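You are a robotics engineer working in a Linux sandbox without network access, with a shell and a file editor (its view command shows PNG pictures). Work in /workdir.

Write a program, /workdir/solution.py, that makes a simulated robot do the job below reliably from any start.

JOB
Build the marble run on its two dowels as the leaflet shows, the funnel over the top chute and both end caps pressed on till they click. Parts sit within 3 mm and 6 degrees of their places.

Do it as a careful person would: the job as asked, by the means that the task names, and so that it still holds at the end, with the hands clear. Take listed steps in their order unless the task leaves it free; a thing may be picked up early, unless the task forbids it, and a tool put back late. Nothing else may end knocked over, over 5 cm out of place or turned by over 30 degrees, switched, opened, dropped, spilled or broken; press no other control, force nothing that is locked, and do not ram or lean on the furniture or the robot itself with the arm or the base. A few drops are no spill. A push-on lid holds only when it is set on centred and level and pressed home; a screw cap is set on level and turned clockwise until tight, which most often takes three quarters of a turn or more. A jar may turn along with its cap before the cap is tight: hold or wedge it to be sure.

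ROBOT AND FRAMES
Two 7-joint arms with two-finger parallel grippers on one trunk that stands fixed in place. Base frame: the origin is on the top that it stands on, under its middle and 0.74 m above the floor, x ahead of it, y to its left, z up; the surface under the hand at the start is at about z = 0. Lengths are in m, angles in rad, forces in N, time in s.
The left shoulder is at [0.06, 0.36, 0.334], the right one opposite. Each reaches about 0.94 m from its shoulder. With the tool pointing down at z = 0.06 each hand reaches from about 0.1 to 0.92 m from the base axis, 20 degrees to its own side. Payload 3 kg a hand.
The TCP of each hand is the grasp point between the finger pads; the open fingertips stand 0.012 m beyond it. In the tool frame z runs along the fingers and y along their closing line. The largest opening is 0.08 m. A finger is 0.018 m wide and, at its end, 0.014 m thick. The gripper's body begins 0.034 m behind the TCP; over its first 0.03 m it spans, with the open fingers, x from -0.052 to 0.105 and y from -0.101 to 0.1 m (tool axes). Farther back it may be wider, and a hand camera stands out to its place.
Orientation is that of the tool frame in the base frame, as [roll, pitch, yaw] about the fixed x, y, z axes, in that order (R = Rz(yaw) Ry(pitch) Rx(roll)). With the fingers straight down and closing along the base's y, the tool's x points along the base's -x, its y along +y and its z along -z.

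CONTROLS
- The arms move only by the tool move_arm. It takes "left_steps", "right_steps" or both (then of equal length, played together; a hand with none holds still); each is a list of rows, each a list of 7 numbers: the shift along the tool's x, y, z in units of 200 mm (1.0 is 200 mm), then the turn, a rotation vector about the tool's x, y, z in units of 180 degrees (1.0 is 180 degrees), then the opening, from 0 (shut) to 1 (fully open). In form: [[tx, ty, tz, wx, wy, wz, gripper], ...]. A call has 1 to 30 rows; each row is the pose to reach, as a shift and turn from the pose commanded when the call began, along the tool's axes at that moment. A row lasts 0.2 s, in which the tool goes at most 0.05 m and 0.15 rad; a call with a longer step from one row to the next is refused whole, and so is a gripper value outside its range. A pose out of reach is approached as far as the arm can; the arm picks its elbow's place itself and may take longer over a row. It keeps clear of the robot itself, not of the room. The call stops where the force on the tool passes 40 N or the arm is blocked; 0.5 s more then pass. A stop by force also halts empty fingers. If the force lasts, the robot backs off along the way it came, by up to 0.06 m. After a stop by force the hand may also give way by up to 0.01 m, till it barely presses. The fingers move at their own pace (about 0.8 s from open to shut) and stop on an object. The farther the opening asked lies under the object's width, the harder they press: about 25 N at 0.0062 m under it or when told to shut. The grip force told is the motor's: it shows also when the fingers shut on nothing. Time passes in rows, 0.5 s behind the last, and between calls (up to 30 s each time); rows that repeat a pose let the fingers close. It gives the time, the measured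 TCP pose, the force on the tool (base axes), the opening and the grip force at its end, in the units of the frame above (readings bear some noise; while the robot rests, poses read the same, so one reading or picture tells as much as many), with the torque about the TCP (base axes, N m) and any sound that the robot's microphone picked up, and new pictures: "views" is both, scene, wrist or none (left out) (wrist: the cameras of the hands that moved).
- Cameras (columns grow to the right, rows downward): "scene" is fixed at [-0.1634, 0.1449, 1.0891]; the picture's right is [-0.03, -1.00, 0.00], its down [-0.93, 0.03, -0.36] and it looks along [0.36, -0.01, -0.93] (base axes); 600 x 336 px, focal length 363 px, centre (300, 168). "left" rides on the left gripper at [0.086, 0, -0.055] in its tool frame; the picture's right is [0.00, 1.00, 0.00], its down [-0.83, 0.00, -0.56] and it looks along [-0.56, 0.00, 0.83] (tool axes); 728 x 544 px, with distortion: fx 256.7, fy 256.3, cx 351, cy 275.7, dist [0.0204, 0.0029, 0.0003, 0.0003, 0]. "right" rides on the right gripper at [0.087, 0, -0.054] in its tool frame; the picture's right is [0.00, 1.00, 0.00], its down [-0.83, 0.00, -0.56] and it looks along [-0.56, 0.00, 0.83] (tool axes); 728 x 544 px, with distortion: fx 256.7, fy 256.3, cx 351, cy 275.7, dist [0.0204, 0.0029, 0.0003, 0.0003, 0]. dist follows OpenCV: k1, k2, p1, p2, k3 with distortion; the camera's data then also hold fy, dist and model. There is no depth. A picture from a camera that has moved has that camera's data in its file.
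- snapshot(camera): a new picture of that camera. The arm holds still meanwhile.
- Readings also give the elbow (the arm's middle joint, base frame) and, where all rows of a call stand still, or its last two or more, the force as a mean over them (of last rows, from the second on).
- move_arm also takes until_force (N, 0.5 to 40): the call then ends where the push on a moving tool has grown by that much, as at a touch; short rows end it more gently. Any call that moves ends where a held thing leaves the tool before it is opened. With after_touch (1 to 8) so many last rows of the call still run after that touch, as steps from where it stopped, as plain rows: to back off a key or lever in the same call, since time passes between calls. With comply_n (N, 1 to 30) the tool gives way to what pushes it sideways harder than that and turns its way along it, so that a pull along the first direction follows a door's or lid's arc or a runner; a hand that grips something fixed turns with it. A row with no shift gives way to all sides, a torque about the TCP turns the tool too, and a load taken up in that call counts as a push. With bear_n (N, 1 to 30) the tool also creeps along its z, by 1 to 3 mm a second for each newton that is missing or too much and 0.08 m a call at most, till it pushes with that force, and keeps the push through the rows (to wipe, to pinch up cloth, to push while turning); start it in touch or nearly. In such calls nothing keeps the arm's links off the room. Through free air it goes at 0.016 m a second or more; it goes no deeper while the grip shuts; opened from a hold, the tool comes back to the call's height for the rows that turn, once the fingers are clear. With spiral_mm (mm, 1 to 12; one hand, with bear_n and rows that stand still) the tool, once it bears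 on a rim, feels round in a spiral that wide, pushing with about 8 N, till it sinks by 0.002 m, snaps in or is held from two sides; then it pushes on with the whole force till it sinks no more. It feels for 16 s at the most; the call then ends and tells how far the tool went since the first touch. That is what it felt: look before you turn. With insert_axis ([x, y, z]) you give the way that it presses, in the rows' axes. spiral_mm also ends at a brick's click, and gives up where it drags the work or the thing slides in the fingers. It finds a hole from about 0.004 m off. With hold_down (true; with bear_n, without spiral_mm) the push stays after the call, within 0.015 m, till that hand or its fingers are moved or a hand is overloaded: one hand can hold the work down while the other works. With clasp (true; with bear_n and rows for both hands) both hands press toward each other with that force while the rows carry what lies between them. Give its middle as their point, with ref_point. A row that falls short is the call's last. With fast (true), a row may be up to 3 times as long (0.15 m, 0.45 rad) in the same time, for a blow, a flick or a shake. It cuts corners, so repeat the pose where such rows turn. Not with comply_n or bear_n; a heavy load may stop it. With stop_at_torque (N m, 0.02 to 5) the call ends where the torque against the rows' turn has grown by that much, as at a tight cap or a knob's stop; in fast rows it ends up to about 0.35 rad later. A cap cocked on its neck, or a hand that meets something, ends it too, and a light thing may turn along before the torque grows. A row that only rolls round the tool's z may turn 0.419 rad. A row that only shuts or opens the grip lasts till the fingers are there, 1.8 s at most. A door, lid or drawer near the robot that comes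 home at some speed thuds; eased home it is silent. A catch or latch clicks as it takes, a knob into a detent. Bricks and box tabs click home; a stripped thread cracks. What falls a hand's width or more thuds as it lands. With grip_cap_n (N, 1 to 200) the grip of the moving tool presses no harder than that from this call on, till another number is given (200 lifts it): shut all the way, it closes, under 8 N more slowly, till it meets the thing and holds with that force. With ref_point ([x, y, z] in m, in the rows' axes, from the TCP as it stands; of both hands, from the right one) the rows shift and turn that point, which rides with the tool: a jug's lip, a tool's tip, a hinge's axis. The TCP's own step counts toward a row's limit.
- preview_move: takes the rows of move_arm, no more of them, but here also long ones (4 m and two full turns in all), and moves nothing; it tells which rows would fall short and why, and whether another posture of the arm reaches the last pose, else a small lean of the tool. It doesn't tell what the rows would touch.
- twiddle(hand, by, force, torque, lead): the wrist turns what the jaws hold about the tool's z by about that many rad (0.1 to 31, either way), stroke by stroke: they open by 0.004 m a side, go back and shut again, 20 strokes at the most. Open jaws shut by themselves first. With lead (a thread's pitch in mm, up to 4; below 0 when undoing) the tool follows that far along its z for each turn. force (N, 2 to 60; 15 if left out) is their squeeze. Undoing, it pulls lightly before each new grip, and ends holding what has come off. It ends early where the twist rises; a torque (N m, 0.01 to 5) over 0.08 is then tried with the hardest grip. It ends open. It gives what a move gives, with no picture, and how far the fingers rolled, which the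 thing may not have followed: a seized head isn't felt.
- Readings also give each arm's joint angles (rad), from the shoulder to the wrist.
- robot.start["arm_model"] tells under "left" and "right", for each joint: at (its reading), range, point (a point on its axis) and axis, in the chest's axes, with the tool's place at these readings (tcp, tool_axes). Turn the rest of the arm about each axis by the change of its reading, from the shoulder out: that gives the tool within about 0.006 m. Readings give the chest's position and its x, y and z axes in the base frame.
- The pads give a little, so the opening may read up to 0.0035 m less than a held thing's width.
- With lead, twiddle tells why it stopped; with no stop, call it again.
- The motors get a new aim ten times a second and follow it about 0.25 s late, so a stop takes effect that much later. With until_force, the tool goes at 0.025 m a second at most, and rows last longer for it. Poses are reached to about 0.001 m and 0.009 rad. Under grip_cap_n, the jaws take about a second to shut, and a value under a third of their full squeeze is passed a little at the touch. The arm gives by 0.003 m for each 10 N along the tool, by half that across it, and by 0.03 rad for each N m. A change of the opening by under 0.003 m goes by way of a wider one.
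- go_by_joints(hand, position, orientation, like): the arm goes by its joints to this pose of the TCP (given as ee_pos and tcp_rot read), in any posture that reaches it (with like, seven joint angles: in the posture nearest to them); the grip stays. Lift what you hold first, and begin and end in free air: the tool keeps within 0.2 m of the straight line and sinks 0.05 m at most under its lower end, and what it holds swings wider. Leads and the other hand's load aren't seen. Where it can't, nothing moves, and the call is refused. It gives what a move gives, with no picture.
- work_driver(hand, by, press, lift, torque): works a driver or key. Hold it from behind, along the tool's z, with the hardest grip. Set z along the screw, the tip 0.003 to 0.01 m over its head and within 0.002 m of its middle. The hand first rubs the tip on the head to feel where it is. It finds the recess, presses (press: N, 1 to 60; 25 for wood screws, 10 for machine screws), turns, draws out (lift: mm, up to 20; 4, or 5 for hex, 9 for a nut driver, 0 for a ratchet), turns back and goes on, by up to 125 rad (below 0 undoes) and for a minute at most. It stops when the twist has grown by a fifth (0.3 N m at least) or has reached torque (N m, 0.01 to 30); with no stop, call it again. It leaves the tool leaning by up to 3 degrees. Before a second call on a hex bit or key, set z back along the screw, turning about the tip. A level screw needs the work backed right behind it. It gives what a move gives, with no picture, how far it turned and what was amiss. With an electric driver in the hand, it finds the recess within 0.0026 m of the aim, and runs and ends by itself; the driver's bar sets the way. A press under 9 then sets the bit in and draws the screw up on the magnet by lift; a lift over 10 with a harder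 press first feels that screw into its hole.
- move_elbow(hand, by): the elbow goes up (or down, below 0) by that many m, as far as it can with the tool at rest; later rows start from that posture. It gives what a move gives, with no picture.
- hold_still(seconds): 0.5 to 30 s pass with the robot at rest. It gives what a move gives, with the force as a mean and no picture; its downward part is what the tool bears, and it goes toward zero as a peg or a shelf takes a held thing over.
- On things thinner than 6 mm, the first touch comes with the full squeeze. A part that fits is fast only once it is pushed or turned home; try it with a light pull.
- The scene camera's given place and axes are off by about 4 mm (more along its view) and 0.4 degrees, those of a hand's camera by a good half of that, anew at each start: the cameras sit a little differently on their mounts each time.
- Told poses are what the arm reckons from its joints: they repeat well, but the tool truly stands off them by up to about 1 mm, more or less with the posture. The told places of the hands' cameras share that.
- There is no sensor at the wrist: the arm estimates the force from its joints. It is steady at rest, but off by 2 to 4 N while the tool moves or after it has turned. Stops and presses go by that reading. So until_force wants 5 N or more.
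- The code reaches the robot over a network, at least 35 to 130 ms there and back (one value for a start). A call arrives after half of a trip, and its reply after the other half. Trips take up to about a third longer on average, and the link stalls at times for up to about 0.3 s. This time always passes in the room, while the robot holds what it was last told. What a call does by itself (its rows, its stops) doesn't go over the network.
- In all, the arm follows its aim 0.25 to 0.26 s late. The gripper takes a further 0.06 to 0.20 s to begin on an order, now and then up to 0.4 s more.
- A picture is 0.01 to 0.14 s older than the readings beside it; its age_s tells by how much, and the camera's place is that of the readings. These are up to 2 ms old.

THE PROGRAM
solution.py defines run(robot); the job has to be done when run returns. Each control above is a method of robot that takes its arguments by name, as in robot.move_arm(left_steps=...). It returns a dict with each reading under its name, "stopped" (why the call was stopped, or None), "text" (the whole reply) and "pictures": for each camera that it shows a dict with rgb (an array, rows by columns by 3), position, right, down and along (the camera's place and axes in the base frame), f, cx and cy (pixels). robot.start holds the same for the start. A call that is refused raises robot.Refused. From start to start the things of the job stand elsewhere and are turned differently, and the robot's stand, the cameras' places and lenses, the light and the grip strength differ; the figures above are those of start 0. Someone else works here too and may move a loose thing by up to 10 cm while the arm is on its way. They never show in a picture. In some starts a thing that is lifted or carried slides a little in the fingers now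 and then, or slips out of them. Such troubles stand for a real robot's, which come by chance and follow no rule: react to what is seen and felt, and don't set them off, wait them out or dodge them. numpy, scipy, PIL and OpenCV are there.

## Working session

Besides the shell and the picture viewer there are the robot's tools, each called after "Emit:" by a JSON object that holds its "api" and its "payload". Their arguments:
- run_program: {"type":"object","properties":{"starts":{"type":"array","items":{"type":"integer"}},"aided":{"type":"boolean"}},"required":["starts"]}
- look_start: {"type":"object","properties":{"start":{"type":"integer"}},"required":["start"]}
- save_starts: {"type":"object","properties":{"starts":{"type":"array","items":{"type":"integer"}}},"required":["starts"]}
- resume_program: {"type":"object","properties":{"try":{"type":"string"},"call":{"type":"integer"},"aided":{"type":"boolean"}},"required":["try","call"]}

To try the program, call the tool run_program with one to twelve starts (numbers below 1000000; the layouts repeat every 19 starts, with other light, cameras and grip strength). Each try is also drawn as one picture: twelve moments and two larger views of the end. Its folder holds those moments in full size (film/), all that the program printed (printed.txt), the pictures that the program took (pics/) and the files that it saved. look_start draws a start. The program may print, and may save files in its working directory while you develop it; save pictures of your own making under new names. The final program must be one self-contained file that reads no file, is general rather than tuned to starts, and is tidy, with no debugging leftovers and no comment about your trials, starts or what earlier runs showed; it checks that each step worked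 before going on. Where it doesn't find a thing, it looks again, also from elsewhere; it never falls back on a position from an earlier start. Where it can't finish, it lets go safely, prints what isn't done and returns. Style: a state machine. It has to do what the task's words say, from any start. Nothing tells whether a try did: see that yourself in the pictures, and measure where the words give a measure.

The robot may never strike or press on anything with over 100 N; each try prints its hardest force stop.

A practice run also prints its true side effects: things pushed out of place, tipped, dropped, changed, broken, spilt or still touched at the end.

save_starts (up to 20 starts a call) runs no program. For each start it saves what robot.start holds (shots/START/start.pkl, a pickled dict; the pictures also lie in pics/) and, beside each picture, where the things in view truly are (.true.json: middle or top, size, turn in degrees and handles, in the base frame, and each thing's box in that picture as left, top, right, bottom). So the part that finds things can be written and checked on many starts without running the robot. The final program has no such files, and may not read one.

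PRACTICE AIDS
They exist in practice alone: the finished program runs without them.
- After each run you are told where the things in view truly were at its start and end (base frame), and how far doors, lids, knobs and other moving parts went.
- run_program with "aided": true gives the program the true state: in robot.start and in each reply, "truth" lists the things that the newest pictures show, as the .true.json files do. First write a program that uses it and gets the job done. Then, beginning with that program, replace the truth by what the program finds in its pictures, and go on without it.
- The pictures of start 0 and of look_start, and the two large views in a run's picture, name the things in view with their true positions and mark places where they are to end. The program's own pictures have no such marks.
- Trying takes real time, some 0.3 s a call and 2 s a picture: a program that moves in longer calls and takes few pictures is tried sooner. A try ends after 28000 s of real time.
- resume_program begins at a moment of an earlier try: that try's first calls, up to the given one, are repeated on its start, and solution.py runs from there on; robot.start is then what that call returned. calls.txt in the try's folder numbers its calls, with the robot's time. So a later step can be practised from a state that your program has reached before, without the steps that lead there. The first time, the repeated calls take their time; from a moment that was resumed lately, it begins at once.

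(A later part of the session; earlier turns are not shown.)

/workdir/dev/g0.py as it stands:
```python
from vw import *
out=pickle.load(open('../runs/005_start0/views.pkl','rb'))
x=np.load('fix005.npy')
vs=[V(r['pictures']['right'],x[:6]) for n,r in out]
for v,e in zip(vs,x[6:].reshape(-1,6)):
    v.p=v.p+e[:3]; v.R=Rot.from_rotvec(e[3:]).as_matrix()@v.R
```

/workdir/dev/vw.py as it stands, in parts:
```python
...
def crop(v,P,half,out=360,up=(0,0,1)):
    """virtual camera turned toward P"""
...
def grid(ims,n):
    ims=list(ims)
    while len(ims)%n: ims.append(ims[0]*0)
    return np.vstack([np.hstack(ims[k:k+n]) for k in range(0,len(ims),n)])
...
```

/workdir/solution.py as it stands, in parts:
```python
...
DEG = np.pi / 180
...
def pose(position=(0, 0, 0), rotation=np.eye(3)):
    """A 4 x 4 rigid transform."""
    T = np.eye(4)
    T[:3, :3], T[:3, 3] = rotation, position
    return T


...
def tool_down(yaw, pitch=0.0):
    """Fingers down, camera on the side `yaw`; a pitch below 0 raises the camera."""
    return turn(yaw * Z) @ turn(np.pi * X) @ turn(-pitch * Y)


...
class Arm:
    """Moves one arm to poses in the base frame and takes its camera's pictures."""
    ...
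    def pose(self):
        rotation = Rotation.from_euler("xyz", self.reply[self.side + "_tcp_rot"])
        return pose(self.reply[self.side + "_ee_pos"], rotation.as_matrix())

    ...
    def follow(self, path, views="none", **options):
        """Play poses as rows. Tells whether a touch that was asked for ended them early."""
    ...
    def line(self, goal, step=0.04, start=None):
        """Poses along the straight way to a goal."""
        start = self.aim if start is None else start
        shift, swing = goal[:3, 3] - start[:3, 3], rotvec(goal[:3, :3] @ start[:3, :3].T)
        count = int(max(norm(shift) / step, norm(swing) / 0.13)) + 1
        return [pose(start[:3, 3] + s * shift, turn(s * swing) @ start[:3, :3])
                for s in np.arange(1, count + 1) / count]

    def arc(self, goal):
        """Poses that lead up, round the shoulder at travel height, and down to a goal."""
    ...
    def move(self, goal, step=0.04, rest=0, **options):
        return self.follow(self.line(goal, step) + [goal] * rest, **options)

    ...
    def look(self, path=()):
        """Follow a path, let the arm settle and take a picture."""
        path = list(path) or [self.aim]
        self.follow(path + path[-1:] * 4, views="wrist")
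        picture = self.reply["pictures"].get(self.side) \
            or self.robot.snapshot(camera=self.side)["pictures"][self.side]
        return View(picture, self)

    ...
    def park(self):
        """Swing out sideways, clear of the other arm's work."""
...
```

View /workdir/runs/009_start28/film.png

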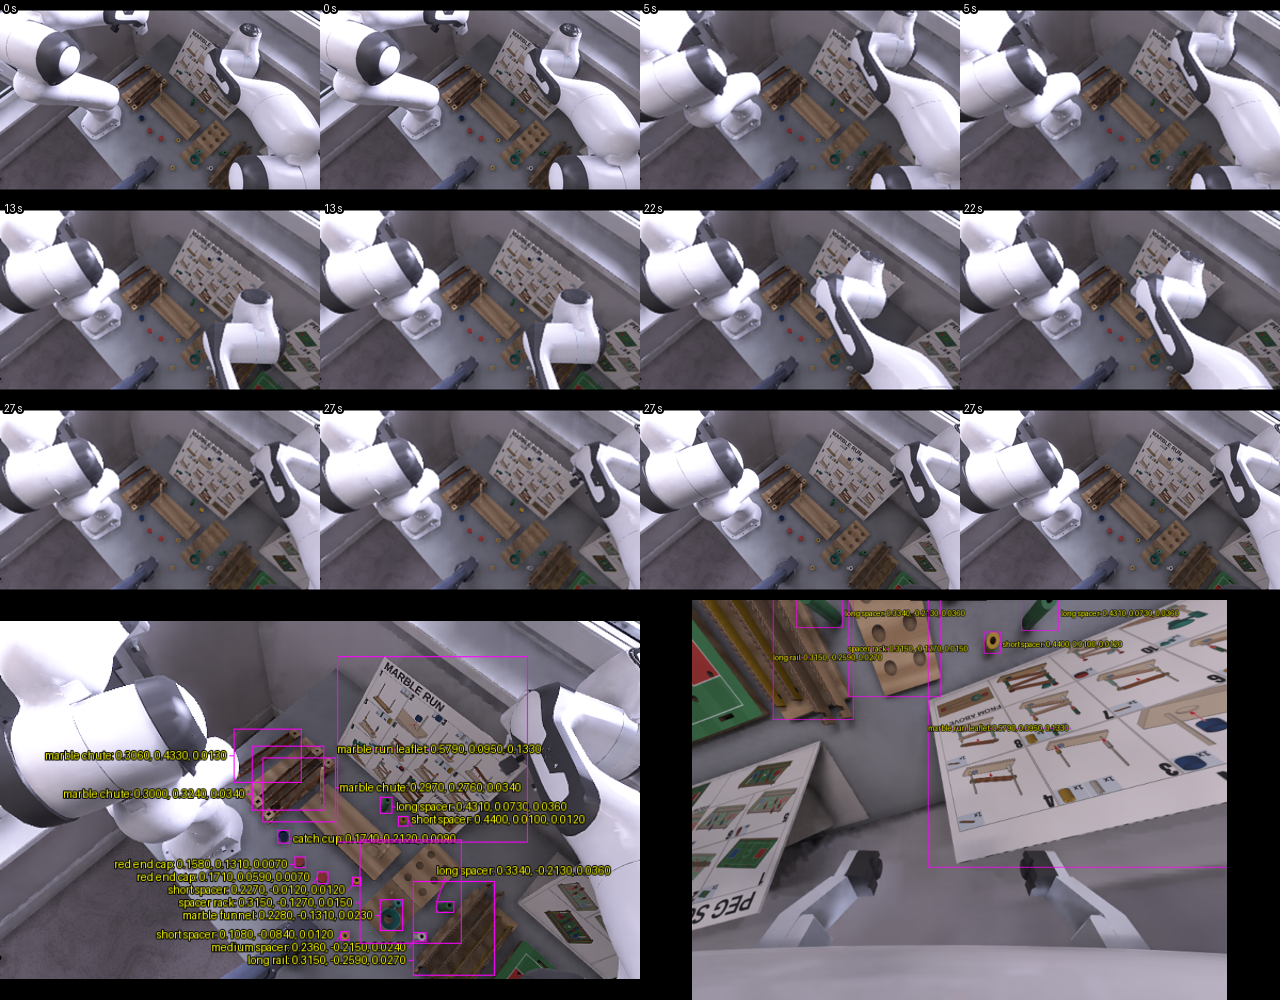

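View /workdir/runs/010_start30/film.png

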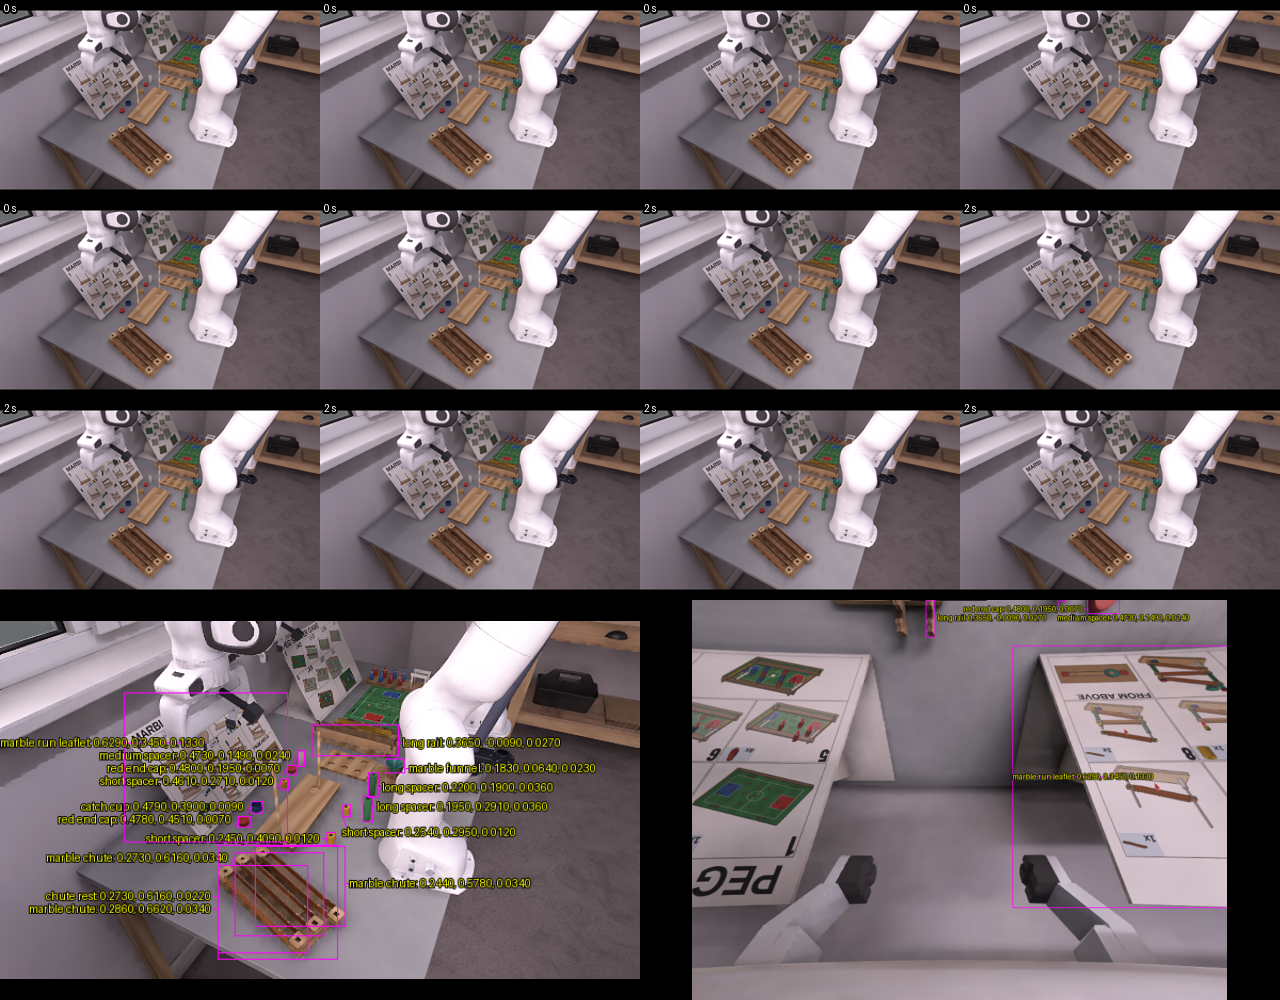

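```bash
cd /workdir/dev; cat > lg.py <<'E'
import pickle
def load(d):
    out=[]
    with open(d+'/log.pkl','rb') as f:
        while True:
            try: out.append(pickle.load(f))
            except EOFError: break
    return out
E
python -c "
from lg import *
for d in ('../runs/009_start28','../runs/010_start30'):
    L=load(d); print(L[-2][2]['text']); print(L[-1][2]['text']); print()
print(L[0][2]['text'][:1500])
"
```

```text
time_s: 24.8
left_ee_pos: [0.1527, 0.7075, 0.3299]
left_tcp_rot: [3.14, 0.002, -1.831]
left_force: [1.4, 0.9, -4.8]
left_mean force: [1.26, 1.08, -4.54]
left_moment: [-0.1, 0.05, 0.01]
left_gripper_width: 0.0799
left_gripper_force: 0.1
left_joint angles: [-1.274, -0.59, -0.033, 2.644, -0.023, 1.084, 0.021]
left_elbow: [0.0261, 0.258, 0.6432]
right_ee_pos: [0.5204, 0.0496, 0.3299]
right_tcp_rot: [3.14, -0.175, 2.963]
right_force: [-0.7, -0.6, 0.3]
right_mean force: [0.08, -0.36, 0.18]
right_moment: [0.11, -0.01, -0.22]
right_gripper_width: 0.0799
right_gripper_force: 0.0
right_joint angles: [0.536, 0.278, 0.171, 1.693, 0.093, 1.286, 0.85]
right_elbow: [0.1951, -0.2641, 0.616]
right joints allow a turn about the tool's z of: [1.222, -4.538]
chest position: [-0.0001, 0.0001, 0.334]
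chest axes: [[1.0, 0.0, 0.0], [0.0, 1.0, 0.0], [0.0, 0.0, 1.0]]
time_s: 26.7
left_ee_pos: [0.1528, 0.7075, 0.3299]
left_tcp_rot: [3.14, 0.002, -1.831]
left_force: [0.8, 1.8, -5.0]
left_moment: [-0.08, -0.01, -0.03]
left_gripper_width: 0.0799
left_gripper_force: 0.1
left_joint angles: [-1.272, -0.59, -0.033, 2.644, -0.024, 1.084, 0.021]
left_elbow: [0.0261, 0.258, 0.6432]
right_ee_pos: [0.5777, -0.1026, 0.3304]
right_tcp_rot: [-3.141, -0.133, 2.828]
right_force: [-2.8, -1.7, 2.0]
right_moment: [0.16, -0.22, -0.27]
right_gripper_width: 0.0799
right_gripper_force: 0.0
right_joint angles: [0.377, 0.148, 0.059, 1.866, 0.086, 1.227, 0.719]
right_elbow: [0.1769, -0.3079, 0.634]
right joints allow a turn about the tool's z of: [1.396, -4.363]
chest position: [-0.0001, 0.0001, 0.334]
chest axes: [[1.0, -0.0001, 0.0], [0.0001, 1.0, 0.0], [0.0, 0.0, 1.0]]
stops so far: 1, the hardest at 40 N
stopped in row 7 (right hand): the force on the tool passed its limit at 40 N (the readings are from after the stop); the commanded pose is now the measured one

time_s: 0.8
left_ee_pos: [0.4335, 0.533, 0.3303]
left_tcp_rot: [-3.141, 0.0, -3.14]
left_force: [-2.3, -0.1, 0.6]
left_moment: [-0.03, -0.1, -0.09]
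left_gripper_width: 0.0801
left_gripper_force: 0.2
left_joint angles: [-0.44, -0.41, 0.005, 2.503, 0.003, 1.051, -0.435]
left_elbow: [0.0141, 0.3378, 0.657]
right_ee_pos: [0.6385, 0.0122, 0.2711]
right_tcp_rot: [3.142, 0.0, -3.141]
right_force: [0.7, 0.5, -0.5]
right_moment: [-0.05, 0.1, 0.0]
right_gripper_width: 0.0801
right_gripper_force: 0.1
right_joint angles: [0.508, 0.483, 0.079, 1.552, -0.04, 1.108, 0.595]
right_elbow: [0.2489, -0.2481, 0.576]
left joints allow a turn about the tool's z of: [4.014, -3.316]
chest position: [-0.0001, -0.0, 0.3338]
chest axes: [[1.0, 0.0, 0.0], [0.0, 1.0, 0.0], [0.0, 0.0, 1.0]]
time_s: 1.7
left_ee_pos: [0.4336, 0.5331, 0.3302]
left_tcp_rot: [-3.141, 0.0, -3.14]
left_force: [-3.2, 0.2, 0.6]
left_moment: [-0.06, -0.18, -0.04]
left_gripper_width: 0.0801
left_gripper_force: 0.1
left_joint angles: [-0.44, -0.41, 0.005, 2.501, 0.003, 1.051, -0.435]
left_elbow: [0.0149, 0.338, 0.6571]
right_ee_pos: [0.6386, 0.0122, 0.2797]
right_tcp_rot: [-3.142, -0.007, -3.142]
right_force: [-0.4, 1.7, -2.5]
right_moment: [-0.32, 0.08, -0.12]
right_gripper_width: 0.0801
right_gripper_force: 0.1
right_joint angles: [0.504, 0.48, 0.08, 1.534, -0.037, 1.136, 0.592]
right_elbow: [0.2481, -0.2479, 0.5769]
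right joints allow a turn about the tool's z of: [1.571, -4.538]
chest position: [-0.0001, -0.0, 0.3338]
chest axes: [[1.0, 0.0, 0.0], [0.0, 1.0, 0.0], [0.0, 0.0, 1.0]]
stops so far: 1, the hardest at 40 N
stopped in row 2 (right hand): the force on the tool passed its limit at 40 N (the readings are from after the stop); the commanded pose is now the measured one

time_s: 0.0
left_ee_pos: [0.4336, 0.5332, 0.3182]
left_tcp_rot: [-3.141, 0.0, -3.14]
left_force: [0.0, 0.0, 0.0]
left_moment: [0.0, 0.0, 0.0]
left_gripper_width: 0.0801
left_gripper_force: 0.1
left_joint angles: [-0.442, -0.396, 0.007, 2.522, 0.003, 1.018, -0.435]
left_elbow: [0.019, 0.34, 0.657]
right_ee_pos: [0.6385, 0.0122, 0.2711]
right_tcp_rot: [3.142, 0.0, -3.141]
right_force: [0.0, 0.0, 0.0]
right_moment: [0.0, 0.0, 0.0]
right_gripper_width: 0.0801
right_gripper_force: 0.1
right_joint angles: [0.508, 0.482, 0.079, 1.553, -0.04, 1.108, 0.595]
right_elbow: [0.2489, -0.2481, 0.576]
chest position: [-0.0001, -0.0, 0.3338]
chest axes: [[1.0, 0.0004, 0.0], [-0.0004, 1.0, 0.0], [0.0, 0.0, 1.0]]
```

```bash
cd /workdir; python -c "
import cv2,numpy as np
a=[cv2.resize(cv2.imread(p),(1200,672),interpolation=cv2.INTER_CUBIC) for p in ('runs/010_start30/film/11_2s.png','runs/009_start28/film/11_27s.png')]
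print(cv2.imread('runs/010_start30/film/11_2s.png').shape)
cv2.imwrite('/tmp/a.png',np.vstack(a))
import glob
b=[cv2.imread(f'shots/{i}/pics/000_scene.png') for i in range(19)]+[np.zeros((336,600,3),np.uint8)]
b=[cv2.resize(i,(400,224)) for i in b]
cv2.imwrite('/tmp/b.png',np.vstack([np.hstack(b[k:k+4]) for k in range(0,20,4)]))
"
```

```text
(400, 640, 3)
```

View /tmp/a.png

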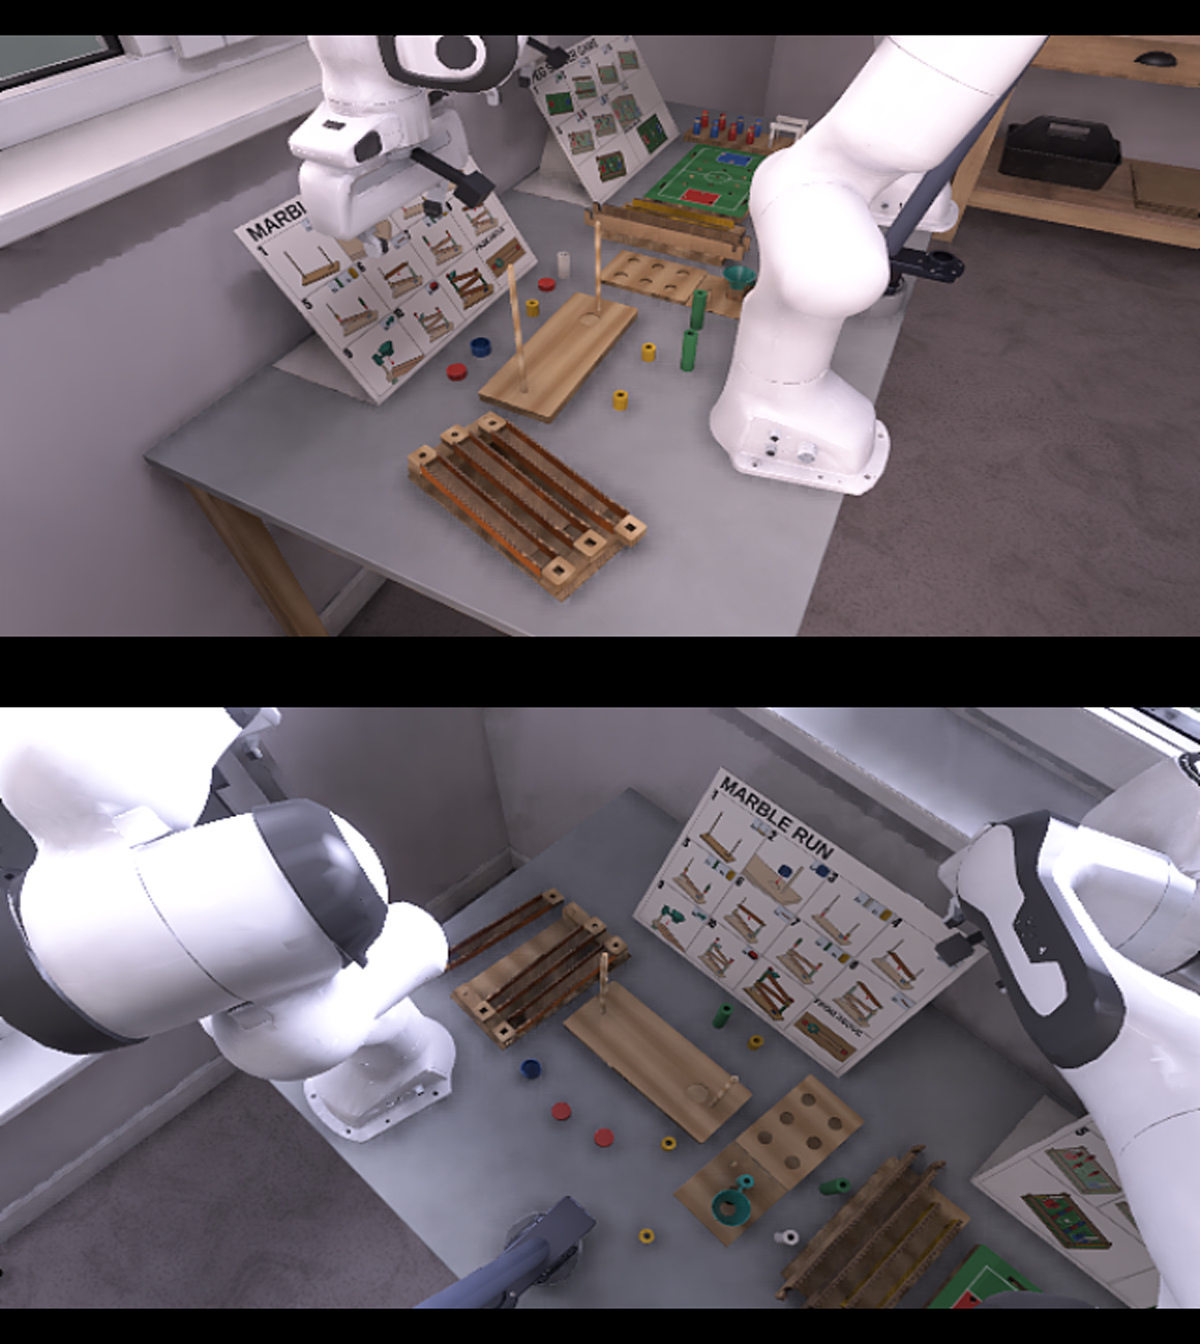

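View /tmp/b.png

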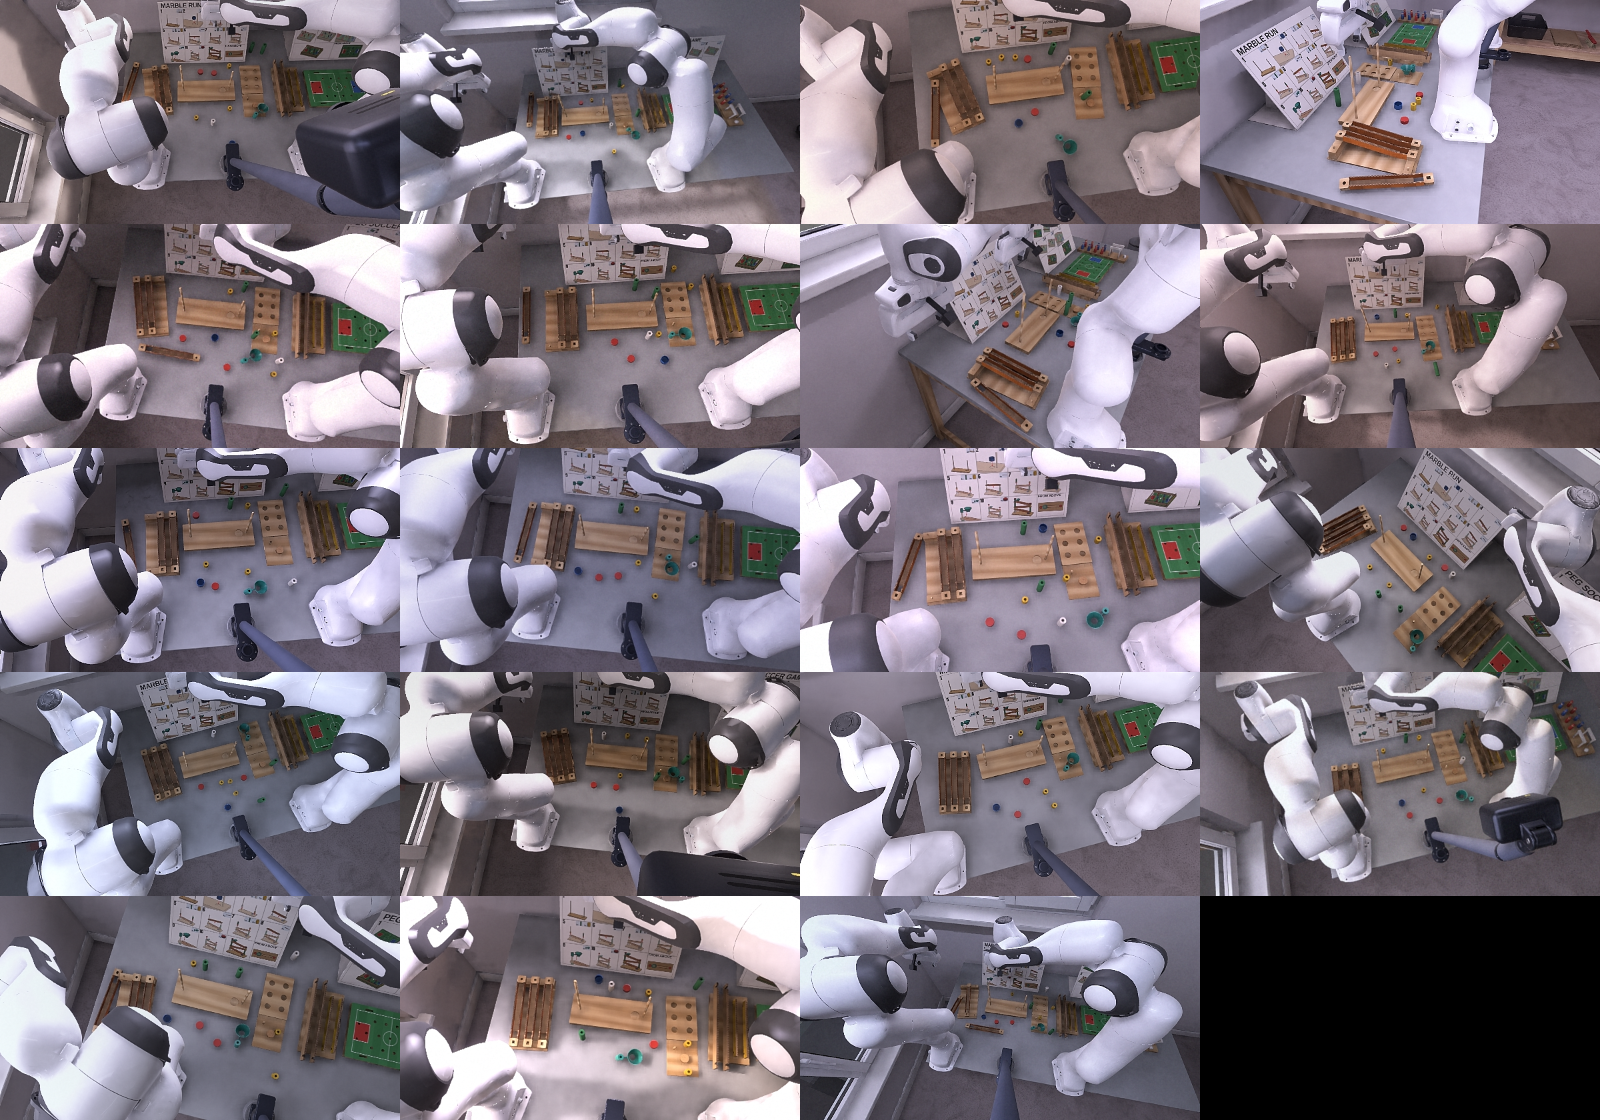

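```bash
cd /workdir/dev; cat > exp_room.py <<'E'

class View:
    def __init__(s,p,a): pass
def run(robot):
    arms={s:Arm(robot,s) for s in ('left','right')}
    a=arms['right']; l=arms['left']
    a.move(pose([0.45,-0.05,0.33],tool_down(np.pi)))
    l.park()
    for x,y,z,yaw,p in [(0.45,0.05,0.45,180,55),(0.50,-0.15,0.5,180,60),(0.5,-0.35,0.5,210,60),(0.45,-0.3,0.62,200,55),(0.4,-0.3,0.5,270,50)]:
        a.look(a.line(pose([x,y,z],tool_down(yaw*DEG,p*DEG))))
    a.move(pose([0.4,-0.35,0.35],tool_down(np.pi))); a.park()
    l.follow(l.arc(pose([0.42,0.4,0.35],tool_down(np.pi))))
    for x,y,z,yaw,p in [(0.5,0.4,0.5,160,55),(0.5,0.25,0.5,120,55),(0.4,0.45,0.5,240,50),(0.3,0.6,0.5,270,50)]:
        l.look(l.line(pose([x,y,z],tool_down(yaw*DEG,p*DEG))))
E
cat src/*.py exp_room.py rec.py > ../solution.py
```

```text
(no output)
```

Emit:
{"api": "run_program", "payload": {"starts": [30], "aided": true}}

```text
start 30: the program ran to its end; ended at 45 s after 16 calls; force stops 0; side effects: none; picture: runs/011_start30/film.png
truly, at the start (base frame, m): catch cup middle [0.479, 0.39, 0.009], turned -32.0 degrees; short spacer middle [0.254, 0.295, 0.012], turned 32.0 degrees; medium spacer middle [0.473, 0.149, 0.024], turned -165.0 degrees; marble chute middle [0.286, 0.662, 0.034], turned 164.0 degrees; short spacer middle [0.245, 0.409, 0.012], turned -138.0 degrees; long spacer middle [0.22, 0.19, 0.036], turned -48.0 degrees; marble chute middle [0.273, 0.616, 0.034], turned 164.0 degrees; short spacer middle [0.461, 0.271, 0.012], turned 110.0 degrees; long spacer middle [0.195, 0.291, 0.036], turned -90.0 degrees; marble chute middle [0.244, 0.578, 0.034], turned 165.0 degrees; marble funnel middle [0.183, 0.064, 0.023], turned 28.0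 degrees; red end cap middle [0.478, 0.451, 0.007], turned -48.0 degrees; red end cap middle [0.48, 0.195, 0.007], turned 98.0 degrees; chute rest middle [0.273, 0.616, 0.022], turned -106.0 degrees; marble run leaflet middle [0.629, 0.345, 0.133], turned -90.0 degrees; marble run base middle [0.365, 0.345, 0.123], turned -90.0 degrees
truly, at the end (base frame, m): catch cup middle [0.479, 0.39, 0.009], turned -32.0 degrees; short spacer middle [0.254, 0.295, 0.012], turned 32.0 degrees; medium spacer middle [0.473, 0.149, 0.024], turned -165.0 degrees; marble chute middle [0.286, 0.662, 0.034], turned 164.0 degrees; short spacer middle [0.245, 0.409, 0.012], turned -138.0 degrees; long spacer middle [0.22, 0.19, 0.036], turned -48.0 degrees; marble chute middle [0.273, 0.616, 0.034], turned 164.0 degrees; short spacer middle [0.461, 0.271, 0.012], turned 110.0 degrees; long spacer middle [0.195, 0.291, 0.036], turned -90.0 degrees; marble chute middle [0.244, 0.578, 0.034], turned 165.0 degrees; marble funnel middle [0.183, 0.064, 0.023], turned 28.0 degrees; red end cap middle [0.478, 0.451, 0.007], turned -48.0 degrees; red end cap middle [0.48, 0.195, 0.007], turned 98.0 degrees; white goal middle [0.29, -0.511, 0.04], turned -90.0 degrees; blue peg player middle [0.364, -0.559, 0.032], turned -90.0 degrees; red peg player middle [0.364, -0.511, 0.032], turned -90.0 degrees
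truly, parts that move: second window handle turns from 0 (shut) to 90 (open) degrees: 0 at the start, 0 to 0 on the way, 0 at the end
```

```bash
cd /workdir; head -c 1500 runs/011_start30/printed.txt; ls runs/011_start30/pics; python -c "
import cv2,numpy as np,glob
b=[cv2.imread(p) for p in sorted(glob.glob('runs/011_start30/pics/*.png')) if '000_' not in p]
b=[cv2.resize(i[::-1,::-1],(546,408),interpolation=cv2.INTER_AREA) for i in b]
cv2.imwrite('/tmp/b.png',np.vstack([np.hstack(b[k:k+3]) for k in range(0,9,3)]))
"
```

```text
real 32 cpu 1
                                                                                                                                                                                                                                                                                                                                                                                                                                                                                                                                                                                                                                                                                                                                                                                                                                                                                                                                                                                                                                                                                                                                                                                                                                                                                                                                                                                                                                                                                                                                              000_left.json
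000_left.png
000_right.json
000_right.png
000_scene.json
000_scene.png
005_right.json
005_right.png
006_right.json
006_right.png
008_right.json
008_right.png
009_right.json
009_right.png
010_right.json
010_right.png
018_left.json
018_left.png
019_left.json
019_left.png
021_left.json
021_left.png
023_left.json
023_left.png
```

View /tmp/b.png

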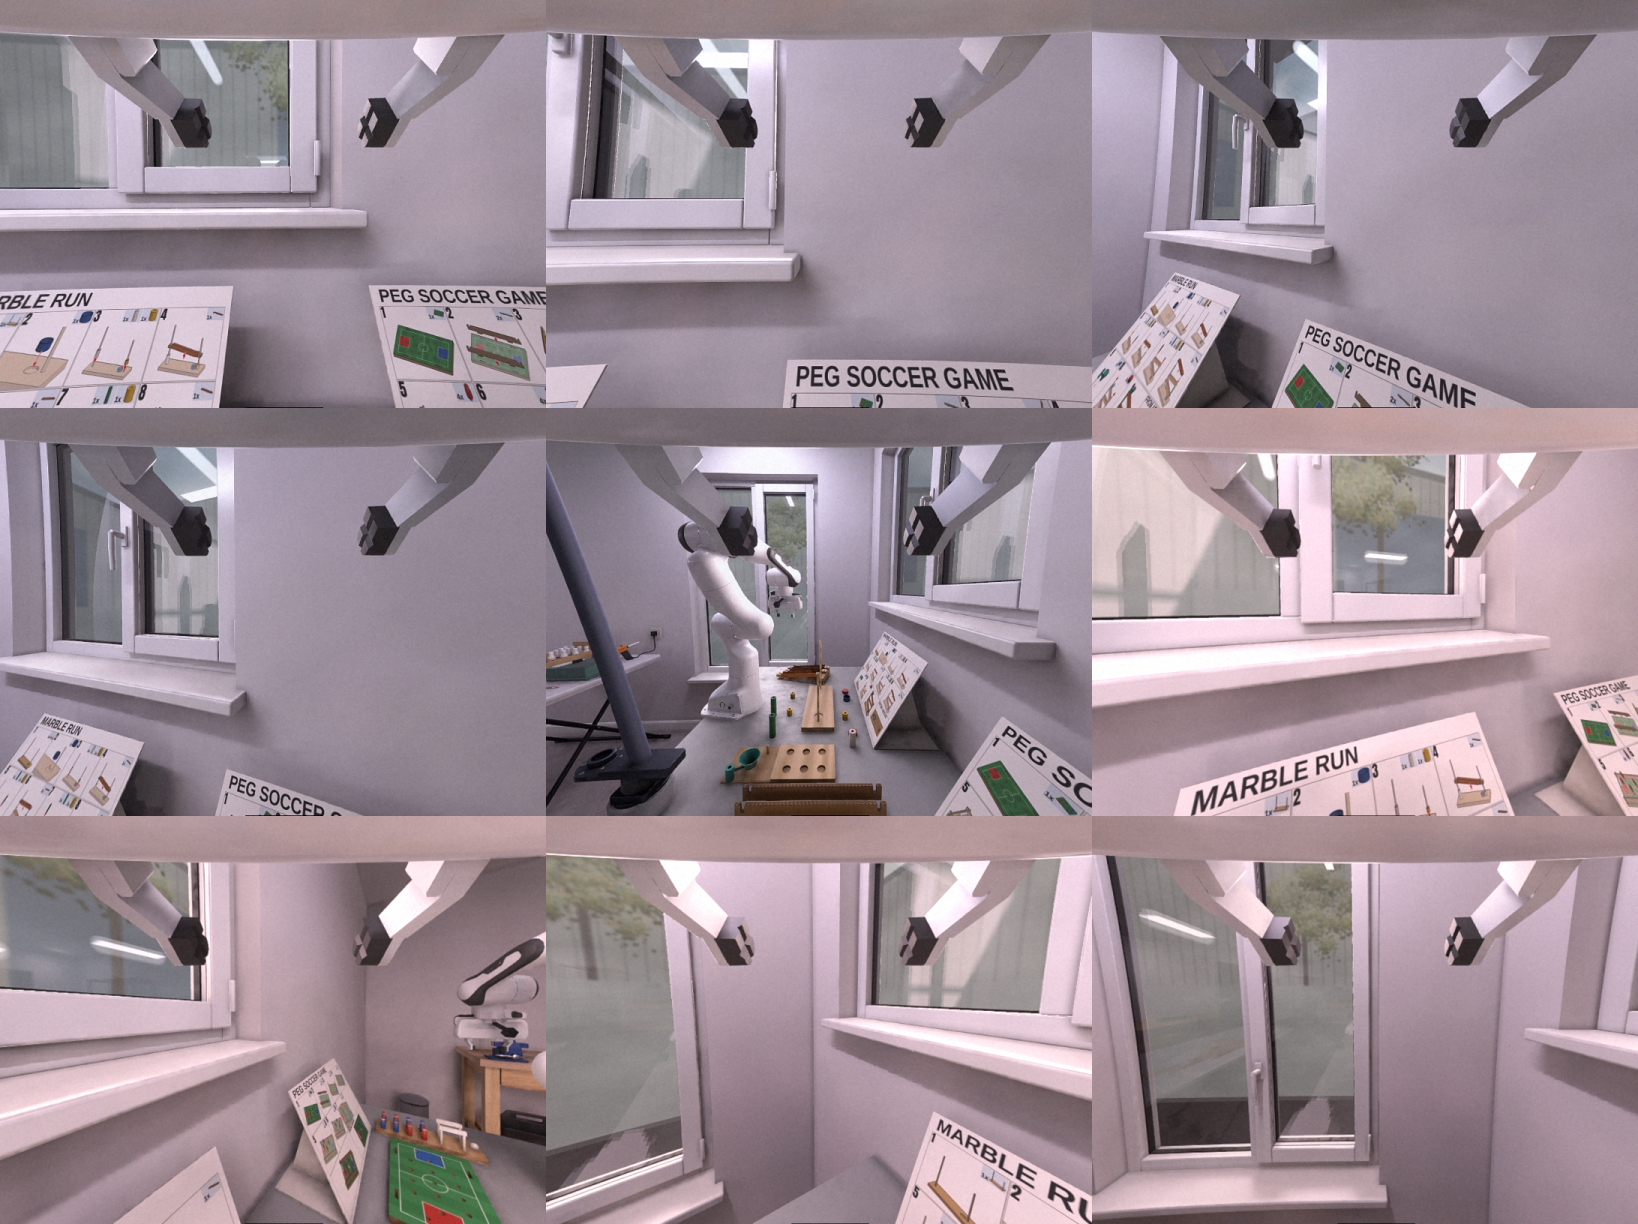

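```bash
cd /workdir/dev; cat >> lg.py <<'E'
import glob,cv2
def pics(d):
    """list of (call index, camera, picture dict with rgb, reply)"""
    L=load(d); files={c:sorted(glob.glob(f'{d}/pics/*_{c}.png'),key=lambda p:int(p.split('/')[-1].split('_')[0])) for c in ('left','right','scene')}; out=[]
    for i,(n,kw,r) in enumerate(L):
        for c,p in r.get('pictures',{}).items():
            p=dict(p); p['file']=files[c].pop(0); out.append((i,c,p,r))
    return out
def rgb(p):
    p['rgb']=cv2.imread(p['file'])[:,:,::-1].copy(); return p
E
python -c "
from lg import *; from vw import *
vs=[V(rgb(p)) for i,c,p,r in pics('../runs/011_start30') if i]
def T(*o): return tri([(vs[k],(727-u*4/3,543-v*4/3)) for k,u,v in o])*1000
print('sill right top',T((0,367,211),(1,247,257),(2,227,248),(3,232,290),(4,500,236)))
print('sill right bottom',T((0,367,226),(1,247,281),(2,227,264),(3,232,307),(4,500,252)))
print('sill left',T((2,52,233),(4,323,194),(7,277,204)))
print('wall',T((2,242,247),(3,246,286),(4,510,234)))
print('leaflet',T((0,233,286),(1,61,365),(2,147,293),(3,145,333),(4,382,256)))
print('left sill corner',T((7,177,367),(8,294,370)))
print('room corner sill', T((7,267,290),(8,397,370)))
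"
grep -- --- /tmp/all.txt | cut -c1-110; grep 'base\|leaflet' /tmp/all.txt | cut -c1-55 | paste - -
```

```text
sill right top [ 711.44 -102.61  387.31]
sill right bottom [ 710.36 -103.81  357.16]
sill left [ 702.93 1010.09  376.59]
wall [ 739.72 -110.31  386.49]
leaflet [684.42 132.94 261.12]
left sill corner [ 349.66 1228.62 -305.17]
room corner sill [506.37 765.38 197.95]
--- 0 [0.3772, 0.4942, 0.2873] [3.142, 0.0, 3.14] [0.4847, 0.0175, 0.3498] [-3.141, 0.0, 3.142] [-0.1634  0.14
--- 1 [0.4037, 0.537, 0.2781] [-3.142, 0.0, 3.141] [0.6318, 0.0758, 0.2443] [3.141, 0.0, 3.141] [-0.0948 -0.00
--- 2 [0.4013, 0.5386, 0.2594] [-3.142, 0.0, -3.142] [0.527, 0.0818, 0.3176] [3.142, 0.0, -3.14] [0.0593 0.174
--- 3 [0.3602, 0.4551, 0.2855] [3.141, 0.0, 3.142] [0.5545, 0.0766, 0.3255] [3.142, 0.0, -3.141] [0.0053 1.133
--- 4 [0.4156, 0.5223, 0.3542] [-3.141, 0.002, -3.142] [0.4851, 0.0033, 0.3407] [3.141, 0.0, 3.142] [0.0209 0.
--- 5 [0.5376, 0.4271, 0.3147] [-3.141, 0.0, 3.141] [0.4844, -0.0251, 0.3395] [-3.142, 0.0, 3.141] [-0.0787  0
--- 6 [0.4642, 0.4858, 0.2886] [-3.141, 0.0, 3.141] [0.4838, 0.0361, 0.2747] [-3.141, 0.0, 3.142] [0.0273 0.78
--- 7 [0.4195, 0.4737, 0.3489] [-3.141, -0.002, 3.142] [0.5586, 0.0432, 0.2913] [-3.142, 0.0, 3.14] [-0.0979 -
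--- 8 [0.4425, 0.5041, 0.2961] [-3.141, 0.0, -3.141] [0.5124, 0.0782, 0.2463] [3.142, 0.0, -3.141] [-0.0754  0
--- 9 [0.4536, 0.4956, 0.3124] [3.141, 0.0, -3.142] [0.4842, 0.0346, 0.2499] [-3.141, 0.0, 3.138] [0.0324 0.11
--- 10 [0.391, 0.4735, 0.2531] [3.141, 0.0, -3.141] [0.4845, -0.0302, 0.3387] [-3.14, -0.002, 3.141] [-0.0314 
--- 11 [0.069, 0.7798, 0.2694] [3.14, 0.0, -3.141] [0.6104, 0.0418, 0.2949] [3.142, 0.0, 3.142] [0.1139 0.074 
--- 12 [0.4941, 0.455, 0.2678] [-3.141, -0.002, 3.14] [0.558, 0.0443, 0.3465] [3.141, 0.0, -3.142] [0.0902 0.1
--- 13 [0.4652, 0.4848, 0.2488] [-3.141, 0.002, 3.138] [0.5528, 0.0883, 0.2789] [-3.141, 0.0, -3.142] [-0.099 
--- 14 [0.3639, 0.3991, 0.2692] [3.142, 0.0, 3.142] [0.5249, 0.0222, 0.3533] [3.141, 0.0, 3.141] [0.0175 0.137
--- 15 [0.4494, 0.4905, 0.3541] [-3.141, 0.0, -3.14] [0.5496, 0.107, 0.2904] [3.141, 0.0, 3.141] [-0.1794  0.1
--- 16 [0.1923, 0.7587, 0.2551] [3.142, 0.0, 3.141] [0.5821, 0.0501, 0.3353] [3.141, -0.002, -3.14] [0.0909 0.
--- 17 [0.4074, 0.534, 0.2747] [3.14, 0.0, 3.14] [0.5506, 0.0523, 0.338] [-3.141, 0.0, -3.14] [0.0109 0.0386 1
--- 18 [0.4239, 0.5204, 0.2864] [-3.141, -0.002, 3.14] [0.4763, 0.0923, 0.2624] [3.142, 0.0, 3.142] [-0.097   
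   marble run base [0.365, 0.095, 0.123] -90.0 0 [0.28,	   marble run leaflet [0.629, 0.095, 0.133] -90.0 0 [0.
   marble run base [0.365, 0.045, 0.123] -90.0 0 [0.28,	   marble run leaflet [0.622, 0.095, 0.133] -90.0 0 [0.
   marble run base [0.365, 0.045, 0.123] -90.0 0 [0.28,	   marble run leaflet [0.623, 0.051, 0.133] -91.0 0 
   marble run base [0.365, 0.345, 0.123] -90.0 0 [0.28,	   marble run leaflet [0.629, 0.345, 0.133] -90.0 0 
   marble run base [0.365, 0.045, 0.123] -90.0 0 [0.28,	   marble run leaflet [0.629, 0.045, 0.133] -90.0 0 
   marble run base [0.365, -0.005, 0.123] -90.0 0 [0.28	   marble run leaflet [0.621, 0.006, 0.133] -90.0 0 
   marble run base [0.365, 0.045, 0.123] -90.0 0 [0.28,	   marble run leaflet [0.619, 0.051, 0.133] -90.0 0 
   marble run base [0.365, 0.045, 0.123] -90.0 0 [0.28,	   marble run leaflet [0.629, 0.045, 0.133] -90.0 0 
   marble run base [0.365, 0.045, 0.123] -90.0 0 [0.28,	   marble run leaflet [0.629, 0.045, 0.133] -90.0 0 
   marble run base [0.315, 0.095, 0.123] -90.0 0 [0.28,	   marble run leaflet [0.579, 0.095, 0.133] -90.0 0 
   marble run base [0.365, 0.045, 0.123] -90.0 0 [0.28,	   marble run leaflet [0.629, 0.045, 0.133] -90.0 0 
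   marble run leaflet [0.629, 0.345, 0.133] -90.0 0 	   marble run base [0.365, 0.045, 0.123] -90.0 0 [0.28,
   marble run leaflet [0.624, 0.058, 0.133] -89.0 0 	   marble run base [0.365, 0.045, 0.123] -90.0 0 [0.28,
   marble run leaflet [0.625, 0.057, 0.133] -90.0 0 	   marble run base [0.365, -0.005, 0.123] -90.0 0 [0.28
   marble run leaflet [0.629, -0.005, 0.133] -90.0 0 	   marble run base [0.365, 0.045, 0.123] -90.0 0 [0.28,
   marble run leaflet [0.629, 0.045, 0.133] -90.0 0 	   marble run leaflet [0.629, 0.245, 0.133] -90.0 0 
   marble run base [0.365, 0.045, 0.123] -90.0 0 [0.28,	   marble run leaflet [0.626, 0.045, 0.133] -90.0 0 
   marble run base [0.365, 0.045, 0.123] -90.0 0 [0.28,	   marble run leaflet [0.629, 0.045, 0.133] -90.0 0 
```

```bash
cd /workdir/dev; cp /tmp/all.txt all_layouts.txt
awk '/^--- 17/,/^--- 18/' all_layouts.txt | cut -c1-60; python -c "
from lg import *
L=load('../runs/010_start36'); print(L[0][2]['truth'].keys() if isinstance(L[0][2]['truth'],dict) else type(L[0][2]['truth'])); 
import json; print(str(L[0][2]['truth'])[:900]); print([ (n,len(r.get('truth') or [])) for n,k,r in L])"
```

```text
--- 17 [0.4074, 0.534, 0.2747] [3.14, 0.0, 3.14] [0.5506, 0.
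   catch cup [0.489, 0.106, 0.009] -9.0 0 
   chute rest [0.329, 0.316, 0.022] -86.0 0 
   long spacer [0.267, 0.132, 0.036] 115.0 0 
   long spacer [0.507, -0.246, 0.036] 8.0 0 
   marble chute [0.326, 0.364, 0.034] -176.0 0 
   marble chute [0.329, 0.316, 0.034] -176.0 0 
   marble chute [0.333, 0.268, 0.034] -176.0 0 
   marble funnel [0.219, -0.031, 0.014] -80.0 14 
   marble run base [0.365, 0.045, 0.123] -90.0 0 [0.28, 0.11
   marble run leaflet [0.626, 0.045, 0.133] -90.0 0 
   medium spacer [0.46, 0.057, 0.024] -177.0 0 
   red end cap [0.275, -0.111, 0.007] 1.0 0 
   red end cap [0.468, 0.001, 0.007] -46.0 0 
   short spacer [0.195, -0.226, 0.016] -21.0 0 
   short spacer [0.289, -0.221, 0.016] 30.0 0 
   short spacer [0.458, -0.076, 0.012] -157.0 0 
--- 18 [0.4239, 0.5204, 0.2864] [-3.141, -0.002, 3.14] [0.47
<class 'list'>
[{'name': 'catch cup', 'centre': [0.489, 0.106, 0.009], 'size': [0.03, 0.03, 0.018], 'yaw': -9.0, 'tilt': 0, 'foot_top_z': [0.0, 0.018]}, {'name': 'short spacer', 'centre': [0.458, -0.076, 0.012], 'size': [0.02, 0.02, 0.024], 'yaw': -157.0, 'tilt': 0, 'foot_top_z': [0.0, 0.024]}, {'name': 'medium spacer', 'centre': [0.46, 0.057, 0.024], 'size': [0.02, 0.02, 0.048], 'yaw': -177.0, 'tilt': 0, 'foot_top_z': [0.0, 0.048]}, {'name': 'marble chute', 'centre': [0.326, 0.364, 0.034], 'size': [0.246, 0.028, 0.044], 'yaw': -176.0, 'tilt': 0, 'foot_top_z': [0.012, 0.056]}, {'name': 'short spacer', 'centre': [0.195, -0.226, 0.016], 'size': [0.02, 0.02, 0.024], 'yaw': -21.0, 'tilt': 0, 'foot_top_z': [0.004, 0.028]}, {'name': 'long spacer', 'centre': [0.507, -0.246, 0.036], 'size': [0.02, 0.02, 0.072], 'yaw': 8.0, 'tilt': 0, 'foot_top_z': [0.0, 0.072]}, {'name': 'marble chute', 'centre': [0.329, 0.316
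[('start', 16), ('move_arm', 16), ('move_arm', 16), ('move_arm', 15), ('go_by_joints', 15), ('move_arm', 16), ('move_arm', 16), ('move_arm', 16), ('move_arm', 16), ('move_arm', 16), ('move_arm', 14), ('move_arm', 14), ('go_by_joints', 14), ('move_arm', 15), ('move_arm', 15), ('move_arm', 16), ('move_arm', 16), ('move_arm', 16)]
```

```bash
cd /workdir/runs; for d in 009* 010*; do echo $d $(stat -c %y $d/solution.py $d/log.pkl $d/film.png | cut -c12-19) $(grep -h real $d/printed.txt) $(tail -1 $d/calls.txt); done
```

```text
009_start20 21:35:15 21:35:59 00:00:00 real 43 cpu 1 17 55.0 s move_arm
009_start21 21:35:16 21:35:59 00:00:00 real 43 cpu 2 17 54.3 s move_arm
009_start22 21:35:15 21:35:58 00:00:00 real 43 cpu 1 17 52.8 s move_arm
009_start23 21:35:32 21:36:12 00:00:00 real 40 cpu 1 17 53.3 s move_arm
009_start24 21:34:55 21:35:42 00:00:00 real 46 cpu 1 17 54.9 s move_arm
009_start25 21:34:55 21:35:44 00:00:00 real 48 cpu 2 17 53.7 s move_arm
009_start26 21:34:55 21:35:42 00:00:00 real 46 cpu 1 17 53.0 s move_arm
009_start27 21:35:13 21:35:57 00:00:00 real 43 cpu 2 17 53.2 s move_arm
009_start28 21:34:56 21:35:20 00:00:00 real 24 cpu 1 10 26.7 s move_arm
010_start29 21:36:51 21:37:37 00:00:00 real 45 cpu 1 17 53.1 s move_arm
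010_start30 21:36:34 21:36:35 00:00:00 real 1 cpu 0 2 1.7 s move_arm
010_start31 21:36:32 21:37:20 00:00:00 real 46 cpu 1 17 53.7 s move_arm
010_start32 21:36:49 21:37:35 00:00:00 real 45 cpu 1 17 52.9 s move_arm
010_start33 21:36:50 21:37:38 00:00:00 real 48 cpu 1 17 52.8 s move_arm
010_start34 21:36:33 21:37:20 00:00:00 real 46 cpu 1 17 53.6 s move_arm
010_start35 21:37:09 21:37:58 00:00:00 real 48 cpu 1 17 52.6 s move_arm
010_start36 21:36:52 21:37:39 00:00:00 real 46 cpu 1 17 53.0 s move_arm
010_start37 21:36:33 21:37:22 00:00:00 real 48 cpu 1 17 53.8 s move_arm
```

```bash
cd /workdir/dev; cat > g5.py <<'E'
from g0 import *
ims=[crop(vs[k],np.array([.243,-.152,.018]),0.055,500)[0] for k in range(18,24)]
cv2.imwrite('/tmp/a.png',np.clip(grid(ims,3)*1.5,0,255))
print([ (vs[k].p*1000).round() for k in range(18,24)])
E
python g5.py
```

```text
[array([ 299., -222.,  130.]), array([ 234., -238.,  129.]), array([ 183., -206.,  129.]), array([ 168., -141.,  129.]), array([199., -89., 129.]), array([ 271., -155.,  170.])][ WARN:0@1.116] global loadsave.cpp:1063 imwrite_ Unsupported depth image for selected encoder is fallbacked to CV_8U.
```

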